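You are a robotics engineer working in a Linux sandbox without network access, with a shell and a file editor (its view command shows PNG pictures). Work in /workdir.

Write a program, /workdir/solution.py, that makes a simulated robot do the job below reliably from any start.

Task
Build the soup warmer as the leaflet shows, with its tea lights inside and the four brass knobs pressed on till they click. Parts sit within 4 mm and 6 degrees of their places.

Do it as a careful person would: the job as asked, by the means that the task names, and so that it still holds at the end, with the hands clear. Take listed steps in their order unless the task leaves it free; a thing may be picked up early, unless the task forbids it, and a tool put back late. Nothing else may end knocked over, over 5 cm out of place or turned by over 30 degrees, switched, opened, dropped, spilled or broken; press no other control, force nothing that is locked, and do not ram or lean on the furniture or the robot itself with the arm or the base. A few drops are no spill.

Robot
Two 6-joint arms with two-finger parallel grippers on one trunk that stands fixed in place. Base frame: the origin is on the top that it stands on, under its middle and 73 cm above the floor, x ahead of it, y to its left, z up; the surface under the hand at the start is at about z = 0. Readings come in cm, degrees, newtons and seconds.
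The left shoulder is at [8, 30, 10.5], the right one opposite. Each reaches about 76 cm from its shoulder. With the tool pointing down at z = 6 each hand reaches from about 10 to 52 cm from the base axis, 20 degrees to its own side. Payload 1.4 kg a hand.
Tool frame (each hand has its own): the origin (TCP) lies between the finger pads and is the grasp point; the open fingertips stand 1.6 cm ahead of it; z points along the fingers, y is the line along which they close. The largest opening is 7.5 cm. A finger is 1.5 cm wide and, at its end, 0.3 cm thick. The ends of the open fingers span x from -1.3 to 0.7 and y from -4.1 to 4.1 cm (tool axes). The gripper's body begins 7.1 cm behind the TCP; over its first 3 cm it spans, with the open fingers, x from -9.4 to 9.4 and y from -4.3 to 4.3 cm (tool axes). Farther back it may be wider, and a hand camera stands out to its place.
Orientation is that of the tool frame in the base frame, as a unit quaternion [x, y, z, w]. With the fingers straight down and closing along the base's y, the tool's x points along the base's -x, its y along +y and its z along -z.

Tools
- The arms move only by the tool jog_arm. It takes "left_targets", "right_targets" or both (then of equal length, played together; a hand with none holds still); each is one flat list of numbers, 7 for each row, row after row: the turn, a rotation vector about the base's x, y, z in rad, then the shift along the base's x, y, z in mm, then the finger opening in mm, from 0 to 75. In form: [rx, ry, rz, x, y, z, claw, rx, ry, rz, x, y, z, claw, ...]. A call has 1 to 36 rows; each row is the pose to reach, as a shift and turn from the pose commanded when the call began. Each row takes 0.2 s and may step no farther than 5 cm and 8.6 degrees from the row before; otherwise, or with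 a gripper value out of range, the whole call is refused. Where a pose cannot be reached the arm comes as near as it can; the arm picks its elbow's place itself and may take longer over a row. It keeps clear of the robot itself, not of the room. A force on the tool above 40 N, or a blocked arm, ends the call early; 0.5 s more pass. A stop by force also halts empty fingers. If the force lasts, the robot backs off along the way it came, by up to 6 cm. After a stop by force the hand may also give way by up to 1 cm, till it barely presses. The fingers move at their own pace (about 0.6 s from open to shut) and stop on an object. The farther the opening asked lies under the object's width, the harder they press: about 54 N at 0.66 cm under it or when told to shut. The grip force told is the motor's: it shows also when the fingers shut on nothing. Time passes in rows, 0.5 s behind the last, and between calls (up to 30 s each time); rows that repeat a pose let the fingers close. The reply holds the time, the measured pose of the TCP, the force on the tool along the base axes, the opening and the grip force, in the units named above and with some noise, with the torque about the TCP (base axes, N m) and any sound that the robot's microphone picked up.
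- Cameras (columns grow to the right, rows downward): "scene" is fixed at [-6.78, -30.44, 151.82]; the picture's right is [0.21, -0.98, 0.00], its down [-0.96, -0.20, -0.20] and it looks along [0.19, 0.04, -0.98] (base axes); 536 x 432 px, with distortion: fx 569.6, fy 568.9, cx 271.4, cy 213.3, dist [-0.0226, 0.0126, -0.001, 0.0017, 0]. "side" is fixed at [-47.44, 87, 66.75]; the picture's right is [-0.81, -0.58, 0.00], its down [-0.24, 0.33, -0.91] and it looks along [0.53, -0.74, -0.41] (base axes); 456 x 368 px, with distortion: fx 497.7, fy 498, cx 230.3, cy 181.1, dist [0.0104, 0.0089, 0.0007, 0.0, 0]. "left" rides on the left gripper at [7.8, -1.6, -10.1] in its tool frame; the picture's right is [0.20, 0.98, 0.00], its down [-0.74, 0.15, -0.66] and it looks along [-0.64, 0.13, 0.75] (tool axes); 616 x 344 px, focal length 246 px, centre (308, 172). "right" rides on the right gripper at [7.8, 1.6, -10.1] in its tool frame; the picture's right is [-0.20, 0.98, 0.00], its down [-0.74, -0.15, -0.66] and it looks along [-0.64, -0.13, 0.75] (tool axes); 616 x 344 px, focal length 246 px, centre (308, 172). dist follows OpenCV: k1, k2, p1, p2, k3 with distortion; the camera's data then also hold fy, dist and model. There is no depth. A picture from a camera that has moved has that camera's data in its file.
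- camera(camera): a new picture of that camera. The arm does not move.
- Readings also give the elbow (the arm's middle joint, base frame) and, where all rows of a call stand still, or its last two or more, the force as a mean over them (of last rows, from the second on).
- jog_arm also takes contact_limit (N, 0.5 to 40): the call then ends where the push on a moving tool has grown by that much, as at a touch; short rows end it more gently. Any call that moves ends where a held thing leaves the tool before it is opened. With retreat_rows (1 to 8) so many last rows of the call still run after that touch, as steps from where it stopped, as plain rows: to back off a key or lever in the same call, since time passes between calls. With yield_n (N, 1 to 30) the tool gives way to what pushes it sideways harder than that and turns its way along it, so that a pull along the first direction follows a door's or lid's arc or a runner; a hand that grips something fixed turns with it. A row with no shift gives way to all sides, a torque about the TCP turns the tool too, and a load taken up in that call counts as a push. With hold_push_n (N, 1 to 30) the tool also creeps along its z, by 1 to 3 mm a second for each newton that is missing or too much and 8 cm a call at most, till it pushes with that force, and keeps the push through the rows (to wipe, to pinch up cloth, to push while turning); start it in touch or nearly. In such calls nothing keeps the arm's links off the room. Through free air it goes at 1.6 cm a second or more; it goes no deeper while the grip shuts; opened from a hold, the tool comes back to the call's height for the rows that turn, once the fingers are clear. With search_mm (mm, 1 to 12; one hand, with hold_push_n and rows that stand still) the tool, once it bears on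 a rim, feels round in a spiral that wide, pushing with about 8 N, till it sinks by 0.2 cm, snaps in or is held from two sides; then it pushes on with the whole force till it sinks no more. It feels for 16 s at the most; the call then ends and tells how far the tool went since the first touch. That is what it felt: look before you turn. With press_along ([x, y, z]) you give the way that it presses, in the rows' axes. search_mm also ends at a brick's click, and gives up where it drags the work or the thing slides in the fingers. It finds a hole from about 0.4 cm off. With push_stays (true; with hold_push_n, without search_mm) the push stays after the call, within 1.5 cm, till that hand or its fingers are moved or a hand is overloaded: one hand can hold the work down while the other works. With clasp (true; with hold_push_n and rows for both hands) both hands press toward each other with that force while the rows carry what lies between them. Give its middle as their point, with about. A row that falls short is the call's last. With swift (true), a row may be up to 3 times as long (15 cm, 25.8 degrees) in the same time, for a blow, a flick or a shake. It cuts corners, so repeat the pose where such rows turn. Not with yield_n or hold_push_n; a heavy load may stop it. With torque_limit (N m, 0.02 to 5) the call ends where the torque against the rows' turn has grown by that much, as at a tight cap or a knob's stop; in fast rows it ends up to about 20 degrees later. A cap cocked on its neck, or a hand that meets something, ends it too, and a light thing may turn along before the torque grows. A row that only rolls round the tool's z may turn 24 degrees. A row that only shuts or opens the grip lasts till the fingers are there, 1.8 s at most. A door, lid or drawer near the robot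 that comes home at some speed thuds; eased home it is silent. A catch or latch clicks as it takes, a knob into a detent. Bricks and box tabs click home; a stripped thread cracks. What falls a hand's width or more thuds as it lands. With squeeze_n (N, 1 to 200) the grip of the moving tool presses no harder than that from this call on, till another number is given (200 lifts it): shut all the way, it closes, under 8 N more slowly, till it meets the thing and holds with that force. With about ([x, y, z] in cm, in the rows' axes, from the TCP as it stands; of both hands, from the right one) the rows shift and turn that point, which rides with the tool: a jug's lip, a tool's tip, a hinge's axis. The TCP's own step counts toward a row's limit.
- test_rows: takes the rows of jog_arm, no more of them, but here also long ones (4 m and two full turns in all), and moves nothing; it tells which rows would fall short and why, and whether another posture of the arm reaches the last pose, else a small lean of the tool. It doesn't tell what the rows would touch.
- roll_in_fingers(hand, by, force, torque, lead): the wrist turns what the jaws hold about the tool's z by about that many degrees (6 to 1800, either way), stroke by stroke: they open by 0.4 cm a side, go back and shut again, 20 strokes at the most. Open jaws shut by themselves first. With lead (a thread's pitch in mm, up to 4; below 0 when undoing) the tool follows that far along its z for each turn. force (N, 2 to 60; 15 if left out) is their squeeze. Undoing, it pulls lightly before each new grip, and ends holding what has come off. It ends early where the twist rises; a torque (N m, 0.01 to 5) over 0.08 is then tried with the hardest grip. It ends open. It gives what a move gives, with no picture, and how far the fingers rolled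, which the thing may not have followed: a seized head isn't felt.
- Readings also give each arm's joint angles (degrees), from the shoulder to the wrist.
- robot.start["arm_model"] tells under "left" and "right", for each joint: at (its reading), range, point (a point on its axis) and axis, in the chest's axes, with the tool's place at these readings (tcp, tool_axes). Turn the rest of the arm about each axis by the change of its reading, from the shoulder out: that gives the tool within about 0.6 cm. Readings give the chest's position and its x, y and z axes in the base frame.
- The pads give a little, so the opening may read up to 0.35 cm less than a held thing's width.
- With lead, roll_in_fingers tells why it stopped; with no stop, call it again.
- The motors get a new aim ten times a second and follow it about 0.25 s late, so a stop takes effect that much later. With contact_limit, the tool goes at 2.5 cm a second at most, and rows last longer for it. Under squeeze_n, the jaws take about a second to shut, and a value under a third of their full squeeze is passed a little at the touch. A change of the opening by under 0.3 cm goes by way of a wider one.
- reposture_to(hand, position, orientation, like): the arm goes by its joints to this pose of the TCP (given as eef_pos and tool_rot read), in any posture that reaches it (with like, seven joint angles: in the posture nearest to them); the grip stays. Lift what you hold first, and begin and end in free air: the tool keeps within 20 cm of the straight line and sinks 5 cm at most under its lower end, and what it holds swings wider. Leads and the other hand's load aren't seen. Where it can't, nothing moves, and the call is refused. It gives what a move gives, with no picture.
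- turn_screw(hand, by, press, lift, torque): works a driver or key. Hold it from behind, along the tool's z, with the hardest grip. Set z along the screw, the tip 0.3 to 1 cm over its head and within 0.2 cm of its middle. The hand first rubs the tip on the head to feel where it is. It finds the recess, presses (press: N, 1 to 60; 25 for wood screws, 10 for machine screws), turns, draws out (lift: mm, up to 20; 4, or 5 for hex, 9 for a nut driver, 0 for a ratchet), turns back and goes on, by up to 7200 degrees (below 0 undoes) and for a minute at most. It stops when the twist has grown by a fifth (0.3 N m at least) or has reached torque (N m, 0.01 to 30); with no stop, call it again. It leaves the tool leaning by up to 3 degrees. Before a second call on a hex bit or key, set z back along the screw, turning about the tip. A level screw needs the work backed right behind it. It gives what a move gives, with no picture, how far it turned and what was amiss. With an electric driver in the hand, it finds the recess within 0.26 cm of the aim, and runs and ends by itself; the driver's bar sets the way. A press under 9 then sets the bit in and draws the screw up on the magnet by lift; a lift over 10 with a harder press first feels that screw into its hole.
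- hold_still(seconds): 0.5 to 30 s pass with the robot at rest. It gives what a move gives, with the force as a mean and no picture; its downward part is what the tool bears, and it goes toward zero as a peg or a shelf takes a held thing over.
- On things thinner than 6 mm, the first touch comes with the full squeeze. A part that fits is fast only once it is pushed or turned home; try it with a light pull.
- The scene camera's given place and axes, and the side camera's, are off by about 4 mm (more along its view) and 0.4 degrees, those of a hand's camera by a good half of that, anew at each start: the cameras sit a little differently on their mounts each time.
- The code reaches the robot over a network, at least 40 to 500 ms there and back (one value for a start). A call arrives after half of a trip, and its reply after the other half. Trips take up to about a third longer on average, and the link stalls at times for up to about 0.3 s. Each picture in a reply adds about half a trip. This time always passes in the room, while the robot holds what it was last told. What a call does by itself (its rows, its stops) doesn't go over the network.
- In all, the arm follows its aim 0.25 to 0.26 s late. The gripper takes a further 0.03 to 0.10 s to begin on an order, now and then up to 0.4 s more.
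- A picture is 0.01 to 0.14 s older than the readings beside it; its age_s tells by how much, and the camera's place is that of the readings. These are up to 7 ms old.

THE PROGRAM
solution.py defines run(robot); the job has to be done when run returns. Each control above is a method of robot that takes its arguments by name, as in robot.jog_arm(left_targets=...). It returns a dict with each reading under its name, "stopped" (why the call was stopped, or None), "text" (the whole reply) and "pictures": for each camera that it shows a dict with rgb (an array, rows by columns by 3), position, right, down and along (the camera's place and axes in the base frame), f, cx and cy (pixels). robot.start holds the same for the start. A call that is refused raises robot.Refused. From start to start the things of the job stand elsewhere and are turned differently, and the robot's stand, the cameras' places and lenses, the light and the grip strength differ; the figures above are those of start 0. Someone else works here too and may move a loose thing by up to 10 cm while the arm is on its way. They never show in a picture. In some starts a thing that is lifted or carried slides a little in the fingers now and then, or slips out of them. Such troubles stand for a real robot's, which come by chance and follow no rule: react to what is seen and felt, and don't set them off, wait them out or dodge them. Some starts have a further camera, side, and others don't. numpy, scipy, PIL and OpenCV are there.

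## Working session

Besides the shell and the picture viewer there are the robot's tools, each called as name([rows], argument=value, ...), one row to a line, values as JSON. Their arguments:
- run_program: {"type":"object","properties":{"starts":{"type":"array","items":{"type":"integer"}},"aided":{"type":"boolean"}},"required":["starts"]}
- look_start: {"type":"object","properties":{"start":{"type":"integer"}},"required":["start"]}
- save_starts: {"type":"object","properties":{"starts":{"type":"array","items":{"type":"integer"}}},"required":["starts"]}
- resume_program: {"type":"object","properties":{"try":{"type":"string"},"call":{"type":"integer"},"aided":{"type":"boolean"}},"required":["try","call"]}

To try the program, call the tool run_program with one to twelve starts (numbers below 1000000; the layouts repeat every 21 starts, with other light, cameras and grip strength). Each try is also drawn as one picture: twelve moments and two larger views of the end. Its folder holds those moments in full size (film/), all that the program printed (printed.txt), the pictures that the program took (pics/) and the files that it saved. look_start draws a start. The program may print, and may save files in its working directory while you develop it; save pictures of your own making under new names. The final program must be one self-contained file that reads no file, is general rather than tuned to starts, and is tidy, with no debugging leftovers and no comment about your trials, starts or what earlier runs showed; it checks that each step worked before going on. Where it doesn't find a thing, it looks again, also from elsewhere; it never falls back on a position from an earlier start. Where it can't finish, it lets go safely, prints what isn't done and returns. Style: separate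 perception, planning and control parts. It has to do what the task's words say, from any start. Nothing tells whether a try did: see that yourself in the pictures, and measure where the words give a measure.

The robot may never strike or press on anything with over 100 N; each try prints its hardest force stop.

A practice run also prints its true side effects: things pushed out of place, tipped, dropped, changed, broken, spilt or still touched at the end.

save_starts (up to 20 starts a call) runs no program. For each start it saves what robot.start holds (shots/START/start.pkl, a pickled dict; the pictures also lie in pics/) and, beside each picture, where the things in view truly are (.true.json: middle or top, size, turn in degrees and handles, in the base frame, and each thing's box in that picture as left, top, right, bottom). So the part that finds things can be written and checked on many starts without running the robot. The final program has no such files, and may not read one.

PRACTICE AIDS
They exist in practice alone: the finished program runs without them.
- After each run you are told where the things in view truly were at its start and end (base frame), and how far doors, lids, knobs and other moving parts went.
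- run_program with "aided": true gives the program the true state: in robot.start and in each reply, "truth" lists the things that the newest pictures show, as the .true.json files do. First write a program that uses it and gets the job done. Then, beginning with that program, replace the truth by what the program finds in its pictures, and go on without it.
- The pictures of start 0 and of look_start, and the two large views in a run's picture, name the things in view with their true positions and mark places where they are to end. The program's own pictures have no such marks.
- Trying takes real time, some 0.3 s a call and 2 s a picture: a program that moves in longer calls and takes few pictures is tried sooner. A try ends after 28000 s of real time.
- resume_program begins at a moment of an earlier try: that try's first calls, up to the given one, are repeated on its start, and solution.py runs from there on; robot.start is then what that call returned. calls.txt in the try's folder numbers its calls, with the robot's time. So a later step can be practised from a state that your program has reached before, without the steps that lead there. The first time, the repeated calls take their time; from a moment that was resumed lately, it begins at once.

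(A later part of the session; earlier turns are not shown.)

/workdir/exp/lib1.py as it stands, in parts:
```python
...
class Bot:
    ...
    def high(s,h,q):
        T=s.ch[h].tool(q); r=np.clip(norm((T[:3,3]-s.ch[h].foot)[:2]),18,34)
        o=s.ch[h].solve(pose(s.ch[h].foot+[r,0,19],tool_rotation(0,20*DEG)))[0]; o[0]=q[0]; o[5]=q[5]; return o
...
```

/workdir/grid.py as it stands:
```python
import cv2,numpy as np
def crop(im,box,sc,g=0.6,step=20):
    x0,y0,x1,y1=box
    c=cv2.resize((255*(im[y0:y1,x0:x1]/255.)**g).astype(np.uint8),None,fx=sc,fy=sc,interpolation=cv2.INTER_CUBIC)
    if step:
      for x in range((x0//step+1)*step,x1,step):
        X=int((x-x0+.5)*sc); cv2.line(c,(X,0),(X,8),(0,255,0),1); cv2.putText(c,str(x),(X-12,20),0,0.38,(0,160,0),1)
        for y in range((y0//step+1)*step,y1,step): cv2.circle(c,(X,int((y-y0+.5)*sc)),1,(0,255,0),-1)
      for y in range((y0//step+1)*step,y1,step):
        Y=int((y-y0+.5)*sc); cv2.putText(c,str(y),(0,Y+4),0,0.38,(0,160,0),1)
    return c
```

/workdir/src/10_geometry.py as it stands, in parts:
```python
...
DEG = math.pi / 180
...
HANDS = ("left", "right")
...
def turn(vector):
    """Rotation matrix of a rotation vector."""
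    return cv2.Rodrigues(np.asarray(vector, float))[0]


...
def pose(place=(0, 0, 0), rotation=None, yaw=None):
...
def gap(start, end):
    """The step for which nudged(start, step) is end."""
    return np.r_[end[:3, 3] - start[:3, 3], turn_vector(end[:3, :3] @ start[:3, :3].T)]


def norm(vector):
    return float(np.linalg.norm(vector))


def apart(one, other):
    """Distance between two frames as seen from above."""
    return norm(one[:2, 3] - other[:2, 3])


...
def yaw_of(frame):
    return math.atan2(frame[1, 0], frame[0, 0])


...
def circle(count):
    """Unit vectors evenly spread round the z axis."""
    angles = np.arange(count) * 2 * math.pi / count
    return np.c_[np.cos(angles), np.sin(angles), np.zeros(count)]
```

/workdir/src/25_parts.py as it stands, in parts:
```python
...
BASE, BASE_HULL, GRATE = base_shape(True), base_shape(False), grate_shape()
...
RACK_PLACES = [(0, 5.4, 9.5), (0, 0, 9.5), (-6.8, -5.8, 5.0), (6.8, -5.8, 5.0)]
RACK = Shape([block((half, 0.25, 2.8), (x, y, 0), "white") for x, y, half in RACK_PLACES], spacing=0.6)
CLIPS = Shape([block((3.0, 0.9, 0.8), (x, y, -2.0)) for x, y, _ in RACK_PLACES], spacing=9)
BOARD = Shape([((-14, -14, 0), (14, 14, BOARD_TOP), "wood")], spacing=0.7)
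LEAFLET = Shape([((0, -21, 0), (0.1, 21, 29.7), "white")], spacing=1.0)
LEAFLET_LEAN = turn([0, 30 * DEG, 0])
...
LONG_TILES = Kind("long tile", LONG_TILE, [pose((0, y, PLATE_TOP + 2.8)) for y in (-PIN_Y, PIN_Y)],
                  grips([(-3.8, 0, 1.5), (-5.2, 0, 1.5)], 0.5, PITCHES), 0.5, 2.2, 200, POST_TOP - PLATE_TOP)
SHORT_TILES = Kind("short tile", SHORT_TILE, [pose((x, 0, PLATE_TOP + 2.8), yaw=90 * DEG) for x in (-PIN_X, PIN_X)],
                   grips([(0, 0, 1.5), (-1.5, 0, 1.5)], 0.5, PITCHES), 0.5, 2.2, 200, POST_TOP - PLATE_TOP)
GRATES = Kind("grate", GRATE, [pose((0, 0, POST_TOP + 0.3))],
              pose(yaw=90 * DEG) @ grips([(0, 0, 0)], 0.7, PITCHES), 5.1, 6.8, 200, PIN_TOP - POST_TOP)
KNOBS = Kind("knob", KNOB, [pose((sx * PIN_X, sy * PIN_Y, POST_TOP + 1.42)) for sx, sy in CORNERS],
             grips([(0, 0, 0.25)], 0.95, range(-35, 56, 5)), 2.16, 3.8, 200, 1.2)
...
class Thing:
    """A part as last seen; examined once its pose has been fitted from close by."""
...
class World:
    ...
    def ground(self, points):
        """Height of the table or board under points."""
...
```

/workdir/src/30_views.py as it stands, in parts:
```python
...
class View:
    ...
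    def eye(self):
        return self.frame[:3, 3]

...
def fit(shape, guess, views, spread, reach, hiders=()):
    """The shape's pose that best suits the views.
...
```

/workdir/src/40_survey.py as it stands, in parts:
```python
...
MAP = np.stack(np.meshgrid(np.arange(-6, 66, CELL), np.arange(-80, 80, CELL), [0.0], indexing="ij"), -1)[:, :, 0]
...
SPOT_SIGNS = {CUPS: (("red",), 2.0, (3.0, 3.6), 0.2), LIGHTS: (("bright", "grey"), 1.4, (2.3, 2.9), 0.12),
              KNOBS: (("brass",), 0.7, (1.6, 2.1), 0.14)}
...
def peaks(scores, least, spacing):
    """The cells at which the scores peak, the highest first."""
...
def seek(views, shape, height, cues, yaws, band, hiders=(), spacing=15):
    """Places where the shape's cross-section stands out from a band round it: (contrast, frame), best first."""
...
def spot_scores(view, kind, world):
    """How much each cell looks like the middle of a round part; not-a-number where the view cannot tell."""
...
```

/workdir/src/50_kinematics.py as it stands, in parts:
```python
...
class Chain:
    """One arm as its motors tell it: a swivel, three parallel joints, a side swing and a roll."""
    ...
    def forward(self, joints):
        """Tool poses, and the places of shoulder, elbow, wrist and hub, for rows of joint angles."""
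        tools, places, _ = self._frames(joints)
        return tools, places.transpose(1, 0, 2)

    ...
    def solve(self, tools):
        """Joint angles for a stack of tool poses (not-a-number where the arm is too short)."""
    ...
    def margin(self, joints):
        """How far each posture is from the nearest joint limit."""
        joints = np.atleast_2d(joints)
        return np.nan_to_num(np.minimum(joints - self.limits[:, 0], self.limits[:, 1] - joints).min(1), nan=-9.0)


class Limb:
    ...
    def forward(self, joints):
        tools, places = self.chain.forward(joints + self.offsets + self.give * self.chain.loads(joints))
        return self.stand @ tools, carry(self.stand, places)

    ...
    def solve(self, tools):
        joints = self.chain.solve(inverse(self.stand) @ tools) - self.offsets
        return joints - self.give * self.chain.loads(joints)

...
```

```bash
cd /workdir && cat src/60_planning.py dev.py devworld.py
```

```text
# =====================================================================================
# PLANNING: clearance, paths, viewpoints and grasps
# =====================================================================================

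Move = namedtuple("Move", "cost hand thing grip pick place index")

HOVER = 3.5
REST = np.radians([-70, -35, 115, 80, 90, 0])


def ball_gaps(centres, radii, others, other_radii):
    distances = np.linalg.norm(centres[:, :, None] - others[..., None, :, :], axis=-1)
    return (distances - radii[:, None] - other_radii).min((1, 2))


def rise(tools):
    """The way up that lies in the plane of the fingers."""
    closing = tools[..., :3, 1]
    return unit(UP - closing * closing[..., 2:])


def raised(tools, height):
    tools = np.array(tools)
    tools[..., :3, 3] += rise(tools) * height
    return tools


class Planner:
    """Plans for one arm at a time, while the other one rests."""

    FAR = 3.0
    PACE = np.array([35, 35, 25, 20, 20, 12])

    def __init__(self, limbs, world):
        self.limbs, self.world = limbs, world
        self.random = np.random.default_rng(0)
        self.barred = {hand: [] for hand in HANDS}

    def clearance(self, hand, joints, balls, without=None):
        """The least distance of the arm from anything else, for each posture."""
        centres, radii = body_balls(self.limbs[hand], joints, balls)
        count = len(balls)
        least = ball_gaps(centres[:, :count], radii[:count], centres[:, count:count + 6], radii[count:count + 6])
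        other = self.limbs[HANDS[hand == "left"]]
        close = np.linalg.norm(centres[:, 0] - other.chain.foot, axis=1) < 40
        if close.any():
            resting, sizes = body_balls(other, REST[None], hand_balls(other.hand, 7.5)[-38::3])
            least[close] = np.minimum(least[close], ball_gaps(centres[close, ::-2], radii[::-2], resting[0], sizes) - 0.8)
        gaps = centres[..., 2] - radii
        low, high = centres.min((0, 1)), centres.max((0, 1))
        for shape, frame in self.world.solids(without):
            middle = frame[:3, 3]
            if norm(np.clip(middle, low, high) - middle) > shape.radius + 2 * self.FAR:
                continue
            local = carry(inverse(frame), centres)
            near = np.maximum(shape.low - local, local - shape.high).max(2) - radii < self.FAR
            if shape is ARM_FOOT:
                near[:, count:] = False
            sizes = np.broadcast_to(radii, near.shape)[near]
            gaps[near] = np.minimum(gaps[near], shape.distance(local[near]) - sizes)
        return np.minimum(np.minimum(least, gaps.min(1)), self.FAR)

    def rate(self, hand, tools, balls, heights=(0,), needed=0.1, without=None):
        """A cost for each tool pose, endless unless the hand can be there and at these heights over it."""
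        limb, costs = self.limbs[hand], np.zeros(len(tools))
        for height in heights:
            joints = limb.solve(raised(tools, height))
            margin = limb.chain.margin(joints)
            costs[margin < 3 * DEG] = np.inf
            for posture in self.barred[hand]:
                costs[np.linalg.norm((joints - posture) * self.PACE, axis=1) < 8] = np.inf
            able = np.isfinite(costs)
            if not able.any():
                break
            joints, margin = joints[able], margin[able]
            room = self.clearance(hand, joints, balls, without)
            strain = 0.5 * (joints[:, 4] - 90 * DEG) ** 2 + 0.1 * joints[:, 5] ** 2 + 2 * np.exp(-margin / (6 * DEG))
            strain += 2 * np.exp(-joints[:, 2] / (15 * DEG))
            costs[able] += np.where(room < needed, np.inf, strain + 2 * np.exp((needed - np.maximum(room, 0)) / 0.4)) / len(heights)
        return costs

    def path(self, hand, start, goal, balls, without=None):
        """Postures that lead from start to goal in straight runs of the joints, or None."""
        limb, nodes = self.limbs[hand], [start, goal]
        for end in (start, goal):
            tool = limb.tool(end)
            inward = unit((limb.chain.foot - tool[:3, 3]) * (1, 1, 0))
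            for up, back in ((3, 0), (6, 0), (11, 0), (4, 4), (8, 5), (13, 10), (8, -5)):
                nodes.append(limb.solve(shifted(tool, UP * up + inward * back))[0])
            for bend in ((-35, 115, 80), (-10, 95, 65), (10, 80, 55), (0, 70, 50)):
                nodes += [np.r_[end[0], np.radians(bend), 90 * DEG, roll] for roll in (0, end[5])]
        low, high = np.sort([start[0], goal[0]]) + (-0.3, 0.3)
        nodes += list(self.random.uniform(np.r_[low, np.radians([-35, 55, 30, 65, -90])],
                                          np.r_[high, np.radians([25, 120, 85, 115, 90])], (40, 6)))
        nodes = np.array(nodes)
        nodes = nodes[(limb.chain.margin(nodes) > 2 * DEG) | (np.arange(len(nodes)) < 2)]
        rooms = self.clearance(hand, nodes, balls, without)
        nodes = nodes[(rooms > min(1.5, *rooms[:2])) | (np.arange(len(nodes)) < 2)]
        lengths = np.linalg.norm((nodes[:, None] - nodes[None]) * self.PACE, axis=2)
        costs, checked = lengths + 4, set()

        def is_free(a, b):
            postures = np.linspace(nodes[a], nodes[b], 2 + int(lengths[a, b] / 1.2))
            runs = [np.linalg.norm((postures - nodes[end]) * self.PACE, axis=1) for end in (0, 1)]
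            needed = np.minimum(1.8, np.minimum(rooms[0] + 0.12 * runs[0], rooms[1] + 0.12 * runs[1]) - 0.1)
            return (self.clearance(hand, postures, balls, without) >= needed).all()

        while len(checked) < 400:
            before = dijkstra(costs, indices=0, return_predecessors=True)[1]
            if before[1] < 0:
                break
            route = [1]
            while route[0]:
                route.insert(0, before[route[0]])
            for a, b in zip(route, route[1:]):
                fresh = (a, b) not in checked
                checked.add((a, b))
                if fresh and not is_free(a, b):
                    costs[a, b] = costs[b, a] = np.inf
                    break
            else:
                return nodes[route[1:]]
        return None

    def viewpoints(self, hand, target, ranges, marks, without=None):
        """Postures whose camera looks at target past the open fingers: their costs, joints and camera places.

        The cost grows with the range and with the share of the marks (points) that are hidden.
        """
        limb = self.limbs[hand]
        choices = np.array(list(itertools.product(np.arange(0, 360, 20), (-15, 0, 15, 30, 45), ranges)))
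        tools = np.array([pose(target, tool_rotation(heading * DEG, pitch * DEG)) @ pose((0.12 * (5 - way), 0, -way))
                          for heading, pitch, way in choices])
        costs = self.rate(hand, tools, hand_balls(hand, 7.5), needed=1.5)
        costs += choices[:, 2] / ranges[0] + (choices[:, 1] / 40) ** 2
        able = np.isfinite(costs)
        costs, tools = costs[able], tools[able]
        eyes = (tools @ limb.mount)[:, :3, 3]
        hidden = np.zeros((len(eyes), len(marks)), bool)
        for shape, frame in self.world.hiders(without):
            if norm(frame[:3, 3] - target) < shape.radius + 15:
                for i, mark in enumerate(carry(inverse(frame), marks)):
                    hidden[:, i] |= shape.hides(mark, carry(inverse(frame), eyes))
        return costs + (8 * hidden.mean(1) if len(marks) else 0), limb.solve(tools), eyes

    def placings(self, hand, frames, tool_grips, opening, heights, without=None):
        """For each grip the least cost of holding a part at one of the frames, and the frame that gives it."""
        tools = (frames[None] @ tool_grips[:, None]).reshape(-1, 4, 4)
        costs = 2 * (1 + tools[:, 2, 2]) + 4 * tools[:, 2, 1] ** 2
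        costs[(abs(tools[:, 2, 1]) > 0.55) | (tools[:, 2, 2] > -0.4)] = np.inf
        able = np.isfinite(costs)
        if able.any():
            costs[able] += self.rate(hand, tools[able], hand_balls(hand, opening), heights, without=without)
        costs = costs.reshape(len(tool_grips), -1)
        return costs.min(1), frames[costs.argmin(1)]

    def picks(self, hand, thing, tool_grips):
        kind = thing.kind
        return self.placings(hand, thing.frame @ kind.spins, tool_grips, kind.opening, (0, HOVER / 2, HOVER + 0.5), thing)

    def seatings(self, hand, kind, index, tool_grips):
        heights = (kind.drop, (kind.drop + kind.entry) / 2, kind.entry + 2)
        return self.placings(hand, self.world.seat(kind, index) @ kind.spins, tool_grips, kind.width + 0.8, heights)

    def direct_moves(self, things, indices):
        """The ways in which one hand can take one of the things straight to one of these seats, best first."""
        kind, moves = things[0].kind, []
        leverage = 0.3 * np.linalg.norm(kind.grips[:, :2, 3], axis=1)
        for hand in HANDS:
            picks = {thing: self.picks(hand, thing, kind.grips) for thing in things}
            if not any(np.isfinite(costs).any() for costs, _ in picks.values()):
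                continue
            for index in indices:
                costs, places = self.seatings(hand, kind, index, kind.grips)
                for thing, (pick_costs, frames) in picks.items():
                    total = pick_costs + costs + leverage
                    best = total.argmin()
                    if np.isfinite(total[best]):
                        moves.append(Move(total[best], hand, thing, kind.grips[best], frames[best], places[best], index))
        return sorted(moves, key=lambda move: move.cost)

    def free_spots(self, thing):
        """Level places with room all round to set the thing down, the handiest first."""
        spots = np.array([(x, y, 0) for x in range(12, 42, 3) for y in range(-57, 58, 3)], float)
        spots[:, 2] = self.world.ground(spots)
        radius = norm(thing.kind.shape.high[:2])
        level = (self.world.ground(spots[:, None] + circle(8) * (radius + 1)) == spots[:, 2:]).all(1)
        room = np.min([shape.distance(carry(inverse(frame), spots + UP * 1.5))
                       for shape, frame in self.world.hiders(thing)], axis=0) - radius
        reach = np.array([np.linalg.norm(spots - limb.chain.foot, axis=1) for limb in self.limbs.values()])
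        costs = abs(reach - 27).min(0) / 8 + abs(spots[:, 1] - self.world.base[1, 3] / 2) / 12 - np.minimum(room, 8)
        chosen = []
        for i in np.argsort(costs):
            if level[i] and room[i] > 1.5 and all(norm(spots[i] - other) > 5 for other in chosen):
                chosen.append(spots[i])
        return chosen

    def settings(self, hand, thing, spot, lean, tool_grips):
        """The costs and poses for letting go of a round thing just over a spot, its axis leaning that much."""
        attitude = turn([0, lean, 0])
        attitude = pose(UP * (0.15 - (thing.kind.shape.skin @ attitude[2]).min()), attitude)
        return self.placings(hand, pose(spot) @ thing.kind.spins @ attitude, tool_grips, thing.kind.opening, (0, HOVER), thing)

    def set_downs(self, thing, leans):
        """Moves that put a round thing on a free spot, one spot after another."""
        tool_grips = TURNING_GRIPS if tilt_of(thing.frame) > 50 * DEG else thing.kind.grips
        picks = {hand: self.picks(hand, thing, tool_grips) for hand in HANDS}
        for spot in self.free_spots(thing)[:30]:
            moves = []
            for (hand, (pick_costs, frames)), lean in itertools.product(picks.items(), leans):
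                usable = np.flatnonzero(np.isfinite(pick_costs))
                if len(usable):
                    costs, places = self.settings(hand, thing, spot, lean * DEG, tool_grips[usable])
                    total = costs + pick_costs[usable] + abs(wrap(lean, 90)) / 10
                    best = total.argmin()
                    moves.append(Move(total[best], hand, thing, tool_grips[usable[best]], frames[usable[best]], places[best], None))
            yield from sorted((move for move in moves if np.isfinite(move.cost)), key=lambda move: move.cost)[:1]

    def detour(self, thing, indices, may_lay=True):
        """A move that stands the thing where it can go on to a seat, or else lays it on its side on the way there."""
        turning = tilt_of(thing.frame) > 50 * DEG
        for move in self.set_downs(thing, (0, -10, 10) if turning else (0,)):
            onward = self.direct_moves([Thing(thing.kind, pointed(move.place, UP))], indices)
            if onward and onward[0].cost < 3:
                return move._replace(cost=move.cost + onward[0].cost)
        for move in self.set_downs(thing, (90, -90, 100, -100)) if turning and may_lay else ():
            onward = self.detour(Thing(thing.kind, pointed(move.place, unit(move.place[:3, 2] * (1, 1, 0)))), indices, False)
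            if onward:
                return move._replace(cost=move.cost + onward.cost)
        return None

    def next_move(self, things, indices):
        """The best move toward filling one of these seats, or None."""
        moves = self.direct_moves(things, indices)
        if not things[0].kind.round:
            pairs = [(a.cost + b.cost, a) for a, b in itertools.combinations(moves, 2)
                     if a.thing is not b.thing and a.index != b.index]
            return min(pairs, key=lambda pair: pair[0])[1] if pairs else next(iter(moves), None)
        for thing in things if not moves or moves[0].cost > 3 else ():
            detour = self.detour(thing, indices)
            if detour:
                return detour if not moves or detour.cost < moves[0].cost - 0.3 else moves[0]
        return next(iter(moves), None)


import glob,pickle,time,sys,json
for f in sorted(glob.glob('/workdir/src/*.py')): exec(compile(open(f).read(),f,'exec'))
from grid import crop
np.set_printoptions(precision=2,suppress=True,linewidth=170)
def draw(view,items,box=None,sc=2,g=.7,hiders=()):
    h,w=view.covered.shape; box=box or (0,0,w,h); pad=200
    im=view.colours[:,:,::-1].clip(0,255).astype(np.uint8).copy()
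    cs,_=cv2.findContours(view.covered,cv2.RETR_LIST,cv2.CHAIN_APPROX_NONE); cv2.drawContours(im,cs,-1,(255,120,0),1)
    im=cv2.copyMakeBorder(im,pad,pad,pad,pad,0); b=[int(x)+pad for x in box]
    c=crop(im,b,sc,g,0)
    for shape,frame in items:
        P=carry(frame,shape.outline(carry(inverse(frame),view.eye),1/view.focal[0])[0])
        if len(P):
          for u,v in view.project(P[view.sees(P,hiders)]): cv2.circle(c,(int((u-int(box[0])+.5)*sc),int((v-int(box[1])+.5)*sc)),1 if sc>2.5 else 0,(0,255,0),-1)
    return c
def around(view,p,r):
    u=np.clip(view.project(np.array(p)[None])[0],0,view.covered.shape[::-1]).astype(int); return (u[0]-r,u[1]-r,u[0]+r,u[1]+r)
def sheet(ims,cols,out='v/a.png'):
    H=max(i.shape[0] for i in ims);W=max(i.shape[1] for i in ims); M=np.zeros(((len(ims)+cols-1)//cols*H,cols*W,3),np.uint8)
    for k,i in enumerate(ims): M[k//cols*H:k//cols*H+i.shape[0],k%cols*W:k%cols*W+i.shape[1]]=i
    cv2.imwrite(out,M)
def label(im,t): cv2.putText(im,t,(2,12),0,.42,(255,0,0)); return im
KIND_OF={'candle cup':CUPS,'tea light':LIGHTS,'long flower tile':LONG_TILES,'short flower tile':SHORT_TILES,'warmer grate':GRATES,'brass corner knob':KNOBS}
def true_world(T,limbs,w=None):
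    w=w or World([l.chain.foot for l in limbs.values()]); get=lambda n:[t for t in T if t['name']==n]
    b=get('warmer base')[0]; w.base=pose(b['centre'][:2]+[0],yaw=b['yaw']*DEG)
    g=get('warmer grate')[0]; tl=sorted(get('long flower tile'),key=lambda t:t['centre'][0])[0]
    rack=pose(tl['centre'],yaw=tl['yaw']*DEG)
    w.boards=[pose([t['centre'][0]-6,t['centre'][1],0],yaw=t['yaw']*DEG) for t in (g,tl)]
    w.fixtures+=[(LEAFLET,pose([g['centre'][0]+9.5,(g['centre'][1]+tl['centre'][1])/2,0],LEAFLET_LEAN)),(CLIPS,rack)]
    for t in T:
        if t['name'] not in KIND_OF: continue
        k=KIND_OF[t['name']]; c=np.array(t['centre'],float); F=pose(c,yaw=t['yaw']*DEG)
        if k.round:
            c[2]-=.05+.1*(k is LIGHTS); d=t['yaw']*DEG
            if 0<t['tilt']<60:
                B=min(w.boards,key=lambda B:apart(B,F)); l=carry(inverse(B),c); i=abs(l[:2]).argmax(); v=B[:3,i]*np.sign(l[i]); d=math.atan2(v[1],v[0])
            F=pose(c,turn([0,t['tilt']*DEG,0]),yaw=d)
        w.loose.append(Thing(k,F))
    return w
```

```bash
cd /workdir && cat t_survey.py t_plan.py t_leaf.py tab.py mont.py; cat exp/lib1.py; cat exp/e3.py | head -50; ls exp runs
```

```text
exec(open('dev.py').read()); exec(open('devworld.py').read())
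from tab import truth
def scene(st,rd,pic,limbs):
    v=View(pic)
    for h in HANDS:
        C,r=body_balls(limbs[h],np.radians(np.delete(rd[h+'_joint angles'],2))[None],hand_balls(h,7.5)); v.cover_balls(C[0],r+1.2)
    return v
if __name__=='__main__':
  for s in range(int(sys.argv[1]),int(sys.argv[2])):
    st=pickle.load(open(f'shots/{s}/start.pkl','rb')); limbs={h:Limb(h,Chain(st['arm_model'][h],np.array([0,0,10.5]))) for h in HANDS}
    w=true_world(truth(s),limbs); v=scene(st,st,st['pictures']['scene'],limbs); o=[]; t0=time.time()
    def err(c,T,per=math.pi):
        return f"{c[0][0]:.2f}/{c[1][0] if len(c)>1 else 0:.2f}({apart(c[0][1],T):.1f},{wrap(yaw_of(c[0][1])-yaw_of(T),per)/DEG:.0f})" if c else 'none'
    o.append('base '+err(seek([v],BASE_HULL,1.3,('dark',),np.arange(0,180,6)*DEG,(.6,2)),w.base))
    g=[t for t in w.loose if t.kind is GRATES][0]; o.append('grate '+err(seek([v],GRATE,2.4,('grey',),np.arange(0,180,3)*DEG,(.5,1.4)),g.frame))
    rack=[f for sh,f in w.fixtures if sh is CLIPS][0]; o.append('rack '+err(seek([v],RACK,3.7,('grey',),np.arange(-120,-59,3)*DEG,(1.7,2.5)),rack))
    for k in (CUPS,LIGHTS,KNOBS):
        S=spot_scores(v,k,w); T=[t for t in w.loose if t.kind is k]; tp=[]; fp=[]
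        for t in T:
            m=np.linalg.norm(MAP[...,:2]-t.frame[:2,3],axis=-1)<1.6; tp.append('-' if np.isnan(S[m]).mean()>.6 else f'{np.nanmax(S[m]):.2f}')
        for c in peaks(S,.06,3):
            if min(norm(MAP[c][:2]-t.frame[:2,3]) for t in T)>2.5: fp.append(f'{S[c]:.2f}@{MAP[c][0]:.0f},{MAP[c][1]:.0f}')
        o.append(f"{k.name[:3]} {' '.join(tp)} F {' '.join(fp[:2])}")
    print(s,' | '.join(o))
  print(time.time()-t0)
exec(open('dev.py').read()); exec(open('devworld.py').read())
from tab import truth
for s in range(int(sys.argv[1]),int(sys.argv[2])):
    st=pickle.load(open(f'shots/{s}/start.pkl','rb')); limbs={h:Limb(h,Chain(st['arm_model'][h],np.array([0,0,10.5]))) for h in HANDS}
    w=true_world(truth(s),limbs); P=Planner(limbs,w); t0=time.time(); out=[]; Q={h:REST for h in HANDS}
    def go(h,T,balls,wo=None):
        q=limbs[h].solve(T)[0]; p=P.path(h,Q[h],q,balls,wo); Q[h]=q
        if p is None: out.append('NOPATH')
    for k in BUILD_ORDER:
        out.append('|')
        for n in range(12):
            idx=[i for i in range(len(k.seats)) if (k,i) not in w.seated]; th=[t for t in w.loose if t.kind is k]
            if not idx: break
            m=P.next_move(th,idx)
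            if m:
                pt=lambda T:math.copysign(angle_between(T[:3,2],-UP),-T[2,0])/DEG; t,i=m.thing,m.index
                out.append(f"{m.hand[0]}{pt(m.pick@m.grip):.0f}"+(f">{pt(m.place@m.grip):.0f}({m.place[0,3]:.0f},{m.place[1,3]:.0f},T{tilt_of(m.place)/DEG:.0f})" if i is None else '')+(f"/{m.cost:.1f}" if m.cost>2.3 else ''))
                go(m.hand,raised(m.pick@m.grip,HOVER),hand_balls(m.hand,k.opening))
                go(m.hand,raised(m.place@m.grip,k.entry+2),np.vstack([hand_balls(m.hand,k.width),held_balls(k.shape,inverse(m.grip))]),t)
                if i is None:
                    t.frame=pointed(m.place,UP if tilt_of(m.place)<.5 else unit(m.place[:3,2]*(1,1,0))); continue
            else: t,i=th[0],idx[0]; out.append(f"X({t.frame[0,3]:.0f},{t.frame[1,3]:.0f},T{tilt_of(t.frame)/DEG:.0f})")
            w.loose.remove(t); w.seated[k,i]=k.seats[i]
    print(s,' '.join(out),f'{time.time()-t0:.0f}s')
exec(open('dev.py').read())
from tab import truth
LEAF=Shape([((0,-21,0),(.1,21,29.7),'white')],spacing=1.); BOARD=Shape([((-14,-14,0),(14,14,.9),'wood')],spacing=.7)
ims=[]
for s in (1,8,7,4):
    st,L=pickle.load(open(f'runs/007_start{s}/log.pkl','rb')); V=[View(L[0]['pictures']['scene']),View(st['pictures']['side'])]
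    T=st['truth']; g=[t for t in T if 'grate' in t['name']][0]['centre']; tl=sorted(t['centre'] for t in T if 'long' in t['name'])[0]
    Bs=[fit(BOARD,pose([c[0]-6,c[1],0]),V[:1],(3,3,.01,.01,.01,5),12) for c in (g,tl)]
    G=pose([g[0]+9.5,(g[1]+tl[1])/2,0],turn([0,20*DEG,0])); F=fit(LEAF,G,V,(3,3,1,3,10,3),20)
    print(s,g,tl,[(b.frame[:2,3],round(yaw_of(b.frame)/DEG,1),round(b.support,2)) for b in Bs],F.frame[:3,3],turn_vector(F.frame[:3,:3])/DEG,F.support)
    ims+=[draw(v,[(LEAF,F.frame)]+[(BOARD,b.frame) for b in Bs],sc=1.5 if s<5 else 1.5) for v in V] if s in (8,4) else []
sheet(ims,2)
import json,glob,pickle,sys
def truth(s):
    out=[]
    for f in glob.glob(f'shots/{s}/pics/*.true.json'):
        for t in json.load(open(f))['things']:
            if not any(t['name']==o['name'] and t['centre']==o['centre'] for o in out): out.append(t)
    return out
if __name__=='__main__':
  for s in range(int(sys.argv[1]),int(sys.argv[2])):
    T=truth(s); d=pickle.load(open(f'shots/{s}/start.pkl','rb'))
    print('---',s,list(d['pictures']), d['chest position'])
    for n in ['warmer base','warmer grate','long flower tile','short flower tile','candle cup','tea light','brass corner knob']:
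        print('  ',n[:12].ljust(12),' '.join(f"({t['centre'][0]:.0f},{t['centre'][1]:.0f},{t['centre'][2]}"+(f" y{t['yaw']:.0f}" if 'warmer' in n or 'tile' in n or t['tilt'] else '')+(f" T{t['tilt']}" if t['tilt'] else '')+")" for t in T if t['name']==n))
import sys,cv2,numpy as np
# mont.py out cols scale files...
out,cols,sc=sys.argv[1],int(sys.argv[2]),float(sys.argv[3]); fs=sys.argv[4:]
ims=[]
for f in fs:
    opt=f.split('@'); im=cv2.imread(opt[0])
    for o in opt[1:]:
        if o=='r': im=im[::-1,::-1].copy()
        elif o[0]=='g': im=(255*(im/255.)**float(o[1:])).astype(np.uint8)
        else:
            x0,y0,x1,y1=map(int,o.split(',')); im=im[y0:y1,x0:x1]
    im=cv2.resize(im,None,fx=sc,fy=sc,interpolation=cv2.INTER_CUBIC if sc>1 else cv2.INTER_AREA)
    cv2.putText(im,opt[0].split('/')[-1][:-4][:24],(3,14),0,0.45,(0,255,0),1); ims.append(im)
H=max(i.shape[0] for i in ims);W=max(i.shape[1] for i in ims)
rows=(len(ims)+cols-1)//cols; M=np.zeros((rows*H,cols*W,3),np.uint8)
for k,i in enumerate(ims): M[k//cols*H:k//cols*H+i.shape[0],k%cols*W:k%cols*W+i.shape[1]]=i
cv2.imwrite(out,M)
import pickle,time
np.set_printoptions(precision=2,suppress=True,linewidth=160)
MOUNT={'left':pose([7.81,-1.62,-9.98],turn(np.radians([-34.39,-27.98,74.65]))),'right':pose([7.81,1.62,-10.14],turn(np.radians([-29.5,-36.28,96.78])))}
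class Bot:
    def __init__(s,robot):
        s.r=robot; s.last=robot.start; s.grip={'left':75,'right':75}; s.log=[]
        s.ch={h:Chain(robot.start['arm_model'][h],np.array([0,0,10.5])) for h in HANDS}
    def pose(s,h): return pose(s.last[h+'_eef_pos'],Rotation.from_quat(s.last[h+'_tool_rot']).as_matrix())
    def q(s,h): return s.ch[h].solve(s.pose(h))[0]
    def rows(s,h,rows,**k):
        s.last=s.r.jog_arm(**{h+'_targets':[float(x) for r in rows for x in r]},**k)
        for l in s.last['text'].split('\n'):
            if not any(l.startswith(x) for x in ('time','left_','right_','chest','left joints','right joints')): print('  |',l[:250])
        return s.last
    def path(s,h,Ts,**k):
        for i in range(0,len(Ts),36):
            T0=s.pose(h) if i==0 else Ts[i-1]
            s.rows(h,[np.r_[gap(T0,T)[3:],10*gap(T0,T)[:3],s.grip[h]] for T in Ts[i:i+36]],**k)
    def joints(s,h,*qs):
        q0=s.q(h); Ts=[]
        for q in qs:
            for n in range(1,200):
                t=s.ch[h].forward(q0+np.linspace(0,1,n+1)[:,None]*(q-q0))[0]; g=np.array([gap(a,b) for a,b in zip(t,t[1:])])
                if np.linalg.norm(g[:,:3],axis=1).max()<4.5 and np.linalg.norm(g[:,3:],axis=1).max()<8*DEG: break
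            Ts+=list(t[1:]); q0=q
        s.path(h,Ts)
    def line(s,h,T,step=3,**k):
        T0=s.pose(h); g=gap(T0,T); n=max(1,int(np.ceil(max(norm(g[:3])/step,norm(g[3:])/.13))))
        s.path(h,[nudged(T0,g*i/n) for i in range(1,n+1)],**k)
    def high(s,h,q):
        T=s.ch[h].tool(q); r=np.clip(norm((T[:3,3]-s.ch[h].foot)[:2]),18,34)
        o=s.ch[h].solve(pose(s.ch[h].foot+[r,0,19],tool_rotation(0,20*DEG)))[0]; o[0]=q[0]; o[5]=q[5]; return o
    def travel(s,h,T):
        q=s.ch[h].solve(T)[0]; s.joints(h,s.high(h,s.q(h)),s.high(h,q),q)
    def pic(s,c,**k):
        r=s.r.camera(camera=c); s.log.append({**s.last,**r,**k}); return r['pictures'][c]
    def save(s): pickle.dump((s.r.start,s.log),open('log.pkl','wb'))
PARK=np.radians([0,-35,115,80,90,0])
import pickle
def run(robot):
    st=robot.start; out=[]; rng=np.random.default_rng(int(st['left_eef_pos'][0]*100))
    for n in range(260):
        h=HANDS[n%2]; ch=Chain(st['arm_model'][h],np.array([0,0,10.5])); T0=pose(st[h+'_eef_pos'],Rotation.from_quat(st[h+'_tool_rot']).as_matrix()); q0=ch.solve(T0)[0]
        while True:
            if n%5==4: a=rng.uniform(-1.6,1.6); p=rng.uniform(5,12)*np.array([math.cos(a),math.sin(a),0])+UP*rng.uniform(1.5,8)
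            else: a=rng.uniform(-1.9,1.9); p=ch.foot+rng.uniform(6,14)*np.array([math.cos(a),math.sin(a),0])+UP*rng.uniform(1.5,10)
            T=pose(p,tool_rotation(rng.uniform(-3.14,3.14),rng.uniform(-35,30)*DEG)); q=ch.solve(T)[0]
            if ch.margin(q)[0]<.03: continue
            qm=ch.solve(shifted(T,unit((p-(ch.foot if n%5<4 else [-5,-ch.foot[1]/5,0]))*(1,1,0))*12+UP*2))[0]
            if ch.margin(qm)[0]>.03: break
        Q=np.vstack([np.linspace(q0,qm,13)[1:],np.linspace(qm,q,25)[1:]])
        rows=[float(x) for T in ch.forward(Q)[0] for x in np.r_[gap(T0,T)[3:],10*gap(T0,T)[:3],75]]
        try: r=robot.test_rows(**{h+'_targets':rows})
        except robot.Refused as e: print('refused',e); continue
        out.append((h,Q,r['text']))
        if n<5: print(r['text'][:500],list(r))
    pickle.dump((st['arm_model'],out),open('probe.pkl','wb'))
exp:
e2.py
e3.py
lib0.py
lib1.py

runs:
002_start1
004_start2
005_start2
006_start2
007_start1
007_start4
007_start7
007_start8
008_start2
```

View /workdir/start0/pics/000_scene.png

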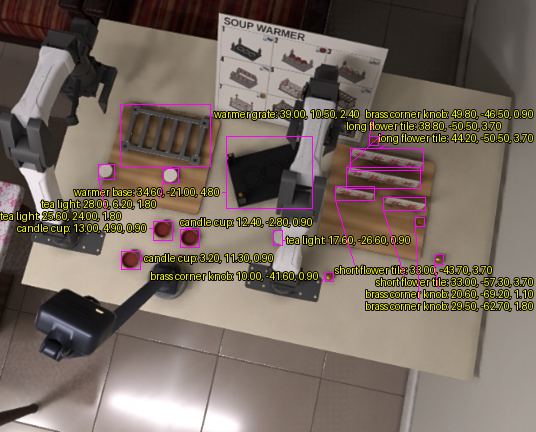

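View /workdir/start0/pics/000_side.png

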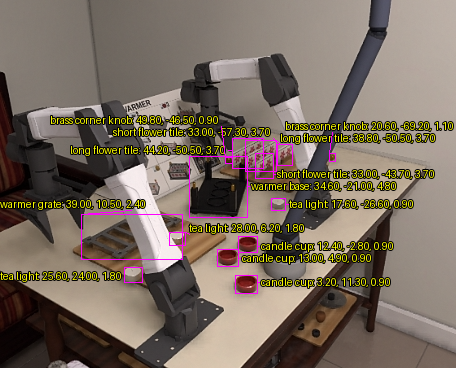

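```bash
cd /workdir && cat t_round.py; cat t_cal.py | head -40; df -h . | tail -1; ls runs/007_start1 runs/007_start1/pics | head -30; head -8 runs/007_start1/calls.txt | cut -c1-200; python3 - <<'E'
import pickle,cv2,numpy as np,glob
st,L=pickle.load(open('runs/007_start1/log.pkl','rb'))
fs=sorted(glob.glob('runs/007_start1/pics/*.*g')); print(fs[:8],len(fs),len(L))
a=L[0]['pictures']['scene']['rgb']
for f in fs[:8]:
    b=cv2.imread(f)[:,:,::-1]
    if b.shape==a.shape: print(f,np.abs(a.astype(int)-b).mean())
print(L[1]['truth'][:2]); print(st['arm_model']['left']['range'],st['arm_model']['right']['range']); print({k:v for k,v in L[1].items() if k not in('pictures','truth')})
E
OMP_NUM_THREADS=1 python3 t_leaf.py
```

```text
exec(open('dev.py').read())
cal=pickle.load(open('v/cal2.pkl','rb')); G=[]
for s in (1,8,7,4):
    st,L=pickle.load(open(f'runs/007_start{s}/log.pkl','rb')); h0,vals=cal[s]
    c=Calibration(Chain(st['arm_model'][h0],np.array([0,0,10.5])),MOUNTS[h0]); c.values=vals; R={}
    for l in L:
        x=l.get('tag')
        if not isinstance(x,dict) or h0 not in l['pictures']: continue
        v=hand_view(l['pictures'][h0],h0,7.5); v.frame=c.true_tool(c.chain.solve(v.frame@inverse(MOUNTS[h0]))[0])@c.true_mount()
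        R.setdefault(tuple(x['centre']),(x,[]))[1].append(v)
    G+=[(s,x,V) for x,V in R.values()]
pickle.dump(G,open('v/round.pkl','wb'))
ims=[]
for s,x,V in G:
    S=KNOB if 'knob' in x['name'] else LIGHT; best=[]
    p=np.array(x['centre'],float); p[0]-=2 if s==4 else .4
    for az in range(0,360,45):
        T=pointed(pose(p),turn([0,0,az*DEG])@turn([0,x['tilt']*DEG,0])@UP); F=fit(S,T,V,(1,1,.5,20,20,1),12); best.append(F)
    F=max(best,key=lambda f:f.support); print(s,x['name'],x['centre'],x['tilt'],x['yaw'],'->',F.frame[:3,3],round(tilt_of(F.frame)/DEG),np.array([b.support for b in best]),F.count,round(F.doubt,3))
    ims+=[draw(v,[(S,F.frame)],around(v,F.frame[:3,3],28 if S is KNOB else 42),6 if S is KNOB else 4,1) for v in V[:2]]
sheet(ims,5)
exec(open('dev.py').read())
out={}; G=[]
for s in (1,8,7,4):
    st,L=pickle.load(open(f'runs/007_start{s}/log.pkl','rb')); b=[x for x in st['truth'] if x['name']=='warmer base'][0]; T=pose(b['centre'][:2]+[0],yaw=b['yaw']*DEG)
    ch={h:Chain(st['arm_model'][h],np.array([0,0,10.5])) for h in HANDS}; D=[]
    for l in L:
        if l.get('tag')!='base': continue
        h=list(l['pictures'])[0]; v=hand_view(l['pictures'][h],h,7.5); F=fit(BASE,T,[v],(3,3,3,10,10,10),30)
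        D.append((ch[h].solve(v.frame@inverse(MOUNTS[h]))[0],v.frame,F,v))
    for sel in (D[1::4],D):
        c=Limb(h,ch[h])
        for d in sel: c.note(*d[:3])
        t=time.time(); B=calibrate([c],T); e=np.array([gap(B,c.tool(q)@c.mount@inverse(C)@F.frame) for q,C,F,v in D])
        x=c.values; print(s,len(sel),round(time.time()-t,1),'mm',np.sqrt((e[:,:3]**2).mean(0))*10,np.sqrt((e[:,3:]**2).mean(0))/DEG,'B',gap(T,B)[:2],'dq',x[:6]/DEG,'fl',x[7:11]/DEG,'m',x[12:15],'ft',x[18:21],x[21:]/DEG)
    q0=np.radians(np.delete(st['arm_model'][h]['at'],2)); print('   start err',gap(ch[h].forward(q0)[0][0],c.tool(q0))[:3], 'ik',abs(c.solve(c.tool(q0))[0]-q0).max()/DEG)
    R={}
    for l in L:
        x=l.get('tag')
        if not isinstance(x,dict) or h not in l['pictures']: continue
        v=hand_view(l['pictures'][h],h,7.5); v.frame=c.tool(ch[h].solve(v.frame@inverse(MOUNTS[h]))[0])@c.mount
        R.setdefault(tuple(x['centre']),(x,[]))[1].append(v)
    G+=[(s,x,V) for x,V in R.values()]
pickle.dump(G,open('v/round.pkl','wb'))
/dev/vda        252G  1.9G   80G   3% /
runs/007_start1:
calls.txt
film
film.png
fr.pkl
log.pkl
pics
printed.txt
solution.py

runs/007_start1/pics:
000_left.json
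000_left.png
000_right.json
000_right.png
000_scene.json
000_scene.png
000_side.json
000_side.png
006_scene.json
006_scene.png
089_left.json
089_left.png
092_left.json
092_left.png
094_left.json
094_left.png
096_left.json
096_left.png
099_left.json
1 1.3 s jog_arm
2 3.1 s jog_arm
3 4.4 s jog_arm
4 6.2 s jog_arm
5 6.4 s camera
6 8.5 s jog_arm
7 9.4 s reposture_to
8 10.4 s jog_arm
['runs/007_start1/pics/000_left.png', 'runs/007_start1/pics/000_right.png', 'runs/007_start1/pics/000_scene.png', 'runs/007_start1/pics/000_side.png', 'runs/007_start1/pics/006_scene.png', 'runs/007_start1/pics/089_left.png', 'runs/007_start1/pics/092_left.png', 'runs/007_start1/pics/094_left.png'] 28 24
runs/007_start1/pics/000_scene.png 11.552862136078865
runs/007_start1/pics/006_scene.png 0.0
[{'name': 'warmer base', 'centre': [38.4, 20.1, 4.8], 'size': [23.0, 14.0, 9.6], 'yaw': -90.0, 'tilt': 0, 'foot_top_z': [0.0, 9.6]}, {'name': 'candle cup', 'centre': [5.6, 59.8, 0.9], 'size': [4.8, 4.8, 1.7], 'yaw': 49.0, 'tilt': 0, 'foot_top_z': [0.0, 1.7]}]
[[-148.0, 173.0], [-88.0, 118.0], [0.0, 0.0], [2.0, 175.0], [-88.0, 88.0], [2.0, 178.0], [-118.0, 118.0]] [[-148.0, 173.0], [-88.0, 118.0], [0.0, 0.0], [2.0, 175.0], [-88.0, 88.0], [2.0, 178.0], [-118.0, 118.0]]
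{'stopped': None, 'text': 'taken', 'time_s': 83.0, 'left_eef_pos': [34.26, 21.75, 14.47], 'left_tool_rot': [0.727, 0.673, 0.113, 0.069], 'left_force': [0.9, -0.4, -1.5], 'left_ft_torque': [-0.09, -0.04, 0.06], 'left_grip_width': 7.5, 'left_finger_force': 0.1, 'left_joint angles': [29.6, -3.1, 0.0, 105.5, 66.0, 99.9, -65.8], 'left_elbow': [6.13, 29.76, 36.9], 'right_eef_pos': [20.15, -29.98, 18.27], 'right_tool_rot': [0.0, 0.984, -0.002, 0.176], 'right_force': [-0.2, -0.7, -0.4], 'right_ft_torque': [0.07, 0.0, 0.02], 'right_grip_width': 7.5, 'right_finger_force': 0.2, 'right_joint angles': [0.4, -34.9, 0.0, 114.8, 79.8, 90.3, 0.2], 'right_elbow': [-7.09, -30.1, 32.0], "left joints allow a turn about the tool's z of": [50.0, -200.0], 'chest position': [-0.0, -0.0, 10.51], 'chest axes': [[1.0, 0.0, 0.0], [0.0, 1.0, 0.0], [0.0, 0.0, 1.0]], 'taken': '', 'tag': 'base'}
1 [39.0, 50.5, 2.4] [38.8, -10.5, 3.7] [(array([33.77, 50.4 ]), 0.2, np.float64(0.67)), (array([ 33.96, -10.55]), 0.1, np.float64(0.55))] [46.87 24.12  0.88] [ 3.04 33.53  0.46] 0.3829714429762651
8 [34.0, 25.5, 2.4] [33.8, -35.5, 3.7] [(array([28.36, 24.79]), -0.5, np.float64(0.47)), (array([ 27.73, -36.04]), -0.7, np.float64(0.39))] [44.79 -4.89  1.74] [ 0.79 30.43  0.03] 0.6090045991397705
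7 [34.0, 15.5, 2.4] [33.8, -45.5, 3.7] [(array([27.9 , 15.12]), 0.0, np.float64(0.71)), (array([ 27.92, -45.88]), 1.0, np.float64(0.43))] [ 43.26 -15.74   0.71] [ 0.8  26.16  0.28] 0.4820540137677502
4 [39.0, 20.5, 2.4] [38.8, -40.5, 3.7] [(array([33.02, 21.  ]), -0.2, np.float64(0.61)), (array([ 29.96, -39.71]), -0.1, np.float64(0.43))] [48.35 -9.47  0.17] [ 0.11 30.7  -0.29] 0.6598415964572193
```

```bash
cd /workdir && cat >> src/40_survey.py <<'E'
class Chart:
    """Keeps the world's list of round parts up to date with every picture of the table."""

    def __init__(self, world):
        self.world, self.rejected = world, []
        self.scores = {kind: np.full(MAP.shape[:2], np.nan) for kind in SPOT_SIGNS}

    def add(self, view, trust):
        """Blends a view in; trust is its share against what was seen before."""
        for kind, old in self.scores.items():
            new = spot_scores(view, kind, self.world)
            self.scores[kind] = np.where(np.isnan(old), new, np.where(np.isnan(new), old, old + trust * (new - old)))
        self.list_spots()

    def forget(self, thing):
        """Takes a part off the table."""
        self.world.loose.remove(thing)
        if thing.kind.round:
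            self.scores[thing.kind][np.linalg.norm((MAP - thing.frame[:3, 3])[..., :2], axis=-1) < 2.5] = np.nan

    def reject(self, thing):
        """Notes that a spot turned out to hold no such part."""
        self.rejected.append(thing)
        self.list_spots()

    def list_spots(self):
        world = self.world
        world.loose = [thing for thing in world.loose if thing.examined or not thing.kind.round]
        for kind, scores in self.scores.items():
            for cell in peaks(scores, SPOT_SIGNS[kind][3], 2.5):
                frame = resting(kind, MAP[cell], np.eye(3), world)
                taken = [thing for thing in world.loose if thing.kind.round] + [t for t in self.rejected if t.kind is kind]
                if all(apart(frame, thing.frame) > thing.kind.shape.high[0] + 0.7 for thing in taken):
                    world.loose.append(Thing(kind, frame))


def resting(kind, place, attitude, world):
    """The pose of a round part that rests at a place on the table in some attitude."""
    height = world.ground(np.array([place]))[0] - (kind.shape.skin @ attitude[2]).min()
    return pose((place[0], place[1], height), attitude)


def fit_round(thing, views, world):
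    """Fits a round part near where it was spotted, trying every way in which it can stand, lean or lie."""
    hiders, fits = world.hiders(thing), []
    leans = [(0, 1, 0.04), (22, 6, 0)] + [(180, 1, 0.02), (90, 8, 0), (158, 4, -0.02)] * (thing.kind is KNOBS)
    for lean, count, favour in leans:
        for way in circle(count):
            guess = resting(thing.kind, thing.frame[:3, 3], turn(way * lean * DEG), world)
            slack = 0.01 if count == 1 else 12
            found = fit(thing.kind.shape, guess, views, (0.7, 0.7, 0.5, slack, slack, 0.01), 12, hiders)
            fits.append((found.support + favour, found))
    return max(fits, key=lambda pair: pair[0])[1]


def levelled(frame, height):
    return pose((*frame[:2, 3], height), yaw=yaw_of(frame))


def find_base(views):
    """The base's place on the table as the views show it, or None."""
    found = seek(views, BASE_HULL, 1.3, ("dark",), np.arange(0, 180, 6) * DEG, (0.6, 2))
    if not found or found[0][0] < 0.3:
        return None
    return levelled(fit(BASE, found[0][1], views, (1, 1, 0.01, 0.01, 0.01, 4), 3).frame, 0)


def find_stock(views, world):
    """Enters the grate, the rack of tiles, the boards under them and the leaflet; tells whether all were found."""
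    grates = seek(views, GRATE, 2.4, ("grey",), np.arange(0, 180, 3) * DEG, (0.5, 1.4))
    racks = seek(views, RACK, 3.7, ("grey",), np.arange(-120, -59, 3) * DEG, (1.7, 2.5))
    if not grates or not racks or min(grates[0][0], racks[0][0]) < 0.15:
        return False
    grate, rack = (fit(shape, found[0][1], views, (0.5, 0.5, 0.01, 0.01, 0.01, 2), 3).frame
                   for shape, found in ((GRATE, grates), (RACK, racks)))
    world.loose.append(Thing(GRATES, grate))
    world.loose += [Thing(LONG_TILES if half > 7 else SHORT_TILES, rack @ pose((x, y, 0))) for x, y, half in RACK_PLACES]
    world.boards = [fit(BOARD, pose((frame[0, 3] - 6, frame[1, 3], 0)), views, (0.5, 0.5, 0.01, 0.01, 0.01, 1), 3).frame
                    for frame in (grate, rack)]
    middle = (world.boards[0][:3, 3] + world.boards[1][:3, 3]) / 2
    world.fixtures += [(CLIPS, rack), (LEAFLET, pose(middle + (15.5, 0, 0), LEAFLET_LEAN))]
    return True


E
cat > src/70_control.py <<'E'
# =====================================================================================
# CONTROL: one arm's moves, corrected by its readings
# =====================================================================================

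class Trouble(Exception):
    """A step did not go as planned."""


def ramp(rows):
    """Shares of a way that gather speed at first and lose it at last, no step being over 1 / rows."""
    count = max(1, math.ceil(rows)) + 2
    speeds = np.minimum(np.minimum(np.arange(count), np.arange(count)[::-1]) + 1, 3)
    return np.cumsum(speeds) / speeds.sum()


class Arm:
    """Takes true tool poses and joint angles; "told" poses are those that the motors report."""

    ROW_SHIFT, ROW_TURN = 3.5, 7.5 * DEG

    def __init__(self, robot, limb):
        self.robot, self.limb, self.hand = robot, limb, limb.hand
        self.reading, self.opening = robot.start, 7.5

    def read(self, name):
        return self.reading[f"{self.hand}_{name}"]

    @property
    def told(self):
        return pose(self.read("eef_pos"), Rotation.from_quat(self.read("tool_rot")).as_matrix())

    @property
    def joints(self):
        return self.limb.chain.solve(self.told)[0]

    @property
    def tool(self):
        return self.limb.tool(self.joints)

    @property
    def width(self):
        return self.read("grip_width")

    def jog(self, steps, **options):
        """Plays steps from where the tool is; tells whether they all ran."""
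        rows = [np.r_[step[3:], 10 * step[:3], 10 * self.opening] for step in steps]
        self.reading = self.robot.jog_arm(**{f"{self.hand}_targets": np.ravel(rows).tolist()}, **options)
        return not self.reading["stopped"]

    def step_to(self, tool):
        joints = self.limb.solve(tool)
        if self.limb.chain.margin(joints)[0] < 0:
            raise Trouble("a pose is out of reach")
        return gap(self.told, self.limb.chain.forward(joints)[0][0])

    def sweep(self, goal):
        """Runs the joints straight to a posture, the last centimetres from a new reading."""
        while True:
            start, told = self.joints, self.told
            tools = self.limb.chain.forward(np.linspace(start, goal, 9))[0]
            steps = np.array([gap(a, b) for a, b in zip(tools, tools[1:])])
            rows = 8 * max(np.linalg.norm(steps[:, :3], axis=1).max() / self.ROW_SHIFT,
                           np.linalg.norm(steps[:, 3:], axis=1).max() / self.ROW_TURN)
            share = min(1, 22 / max(rows, 1))
            tools = self.limb.chain.forward(start + ramp(rows * share)[:, None] * share * (goal - start))[0]
            if not self.jog([gap(told, tool) for tool in tools]):
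                raise Trouble(f"the {self.hand} arm was stopped: {self.reading['stopped']}")
            if share == 1:
                return

    def glide(self, tool, pace=2.0, **options):
        """Moves the tool in a straight line at pace cm a row; tells whether it ran to the end."""
        step = self.step_to(tool)
        rows = max(norm(step[:3]) / pace, norm(step[3:]) / self.ROW_TURN)
        return self.jog(ramp(min(rows, 34))[:, None] * step if rows > 1 else [step], **options)

    def settle(self, tool, tolerance=0.04, tries=4):
        """Works the tool onto a pose against the joints' friction and sag."""
        for _ in range(tries):
            step = self.step_to(tool)
            if max(norm(step[:3]), 8 * norm(step[3:])) < tolerance:
                return
            if not self.glide(tool):
                raise Trouble(f"the {self.hand} arm was stopped: {self.reading['stopped']}")

    def fingers(self, opening, **options):
        self.opening = opening
        self.jog([np.zeros(6)], **options)


E
cat > /tmp/t.py <<'E'
exec(open('dev.py').read())
st=pickle.load(open('shots/0/start.pkl','rb'))
for h in HANDS:
    c=Chain(st['arm_model'][h],np.array([0,0,10.5])); print(c.forward(REST)[0][0][:3,3], c.signs)
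for s in range(40):
    st=pickle.load(open(f'shots/{s}/start.pkl','rb')); print(st['chest position'],st['left_eef_pos'],st['right_eef_pos'],list(st['pictures'])[3:]) if s in (3,13,25,34) else 0
E
python3 /tmp/t.py
```

```text
[10.8  43.18 18.21] [-1.  1.  1.  1.  1.  1.]
[ 10.8  -43.18  18.2 ] [ 1.  1.  1.  1. -1. -1.]
[-0.0, -0.01, 10.49] [39.69, 29.7, 11.27] [39.91, -29.65, 11.9] ['side']
[0.0, 0.01, 10.51] [39.72, 29.67, 11.19] [18.9, -63.0, 11.77] ['side']
[-0.01, 0.01, 10.52] [39.47, 29.65, 10.73] [40.02, -29.64, 12.09] ['side']
[0.0, -0.0, 10.51] [39.72, 29.65, 11.23] [18.88, -62.96, 11.81] ['side']
```

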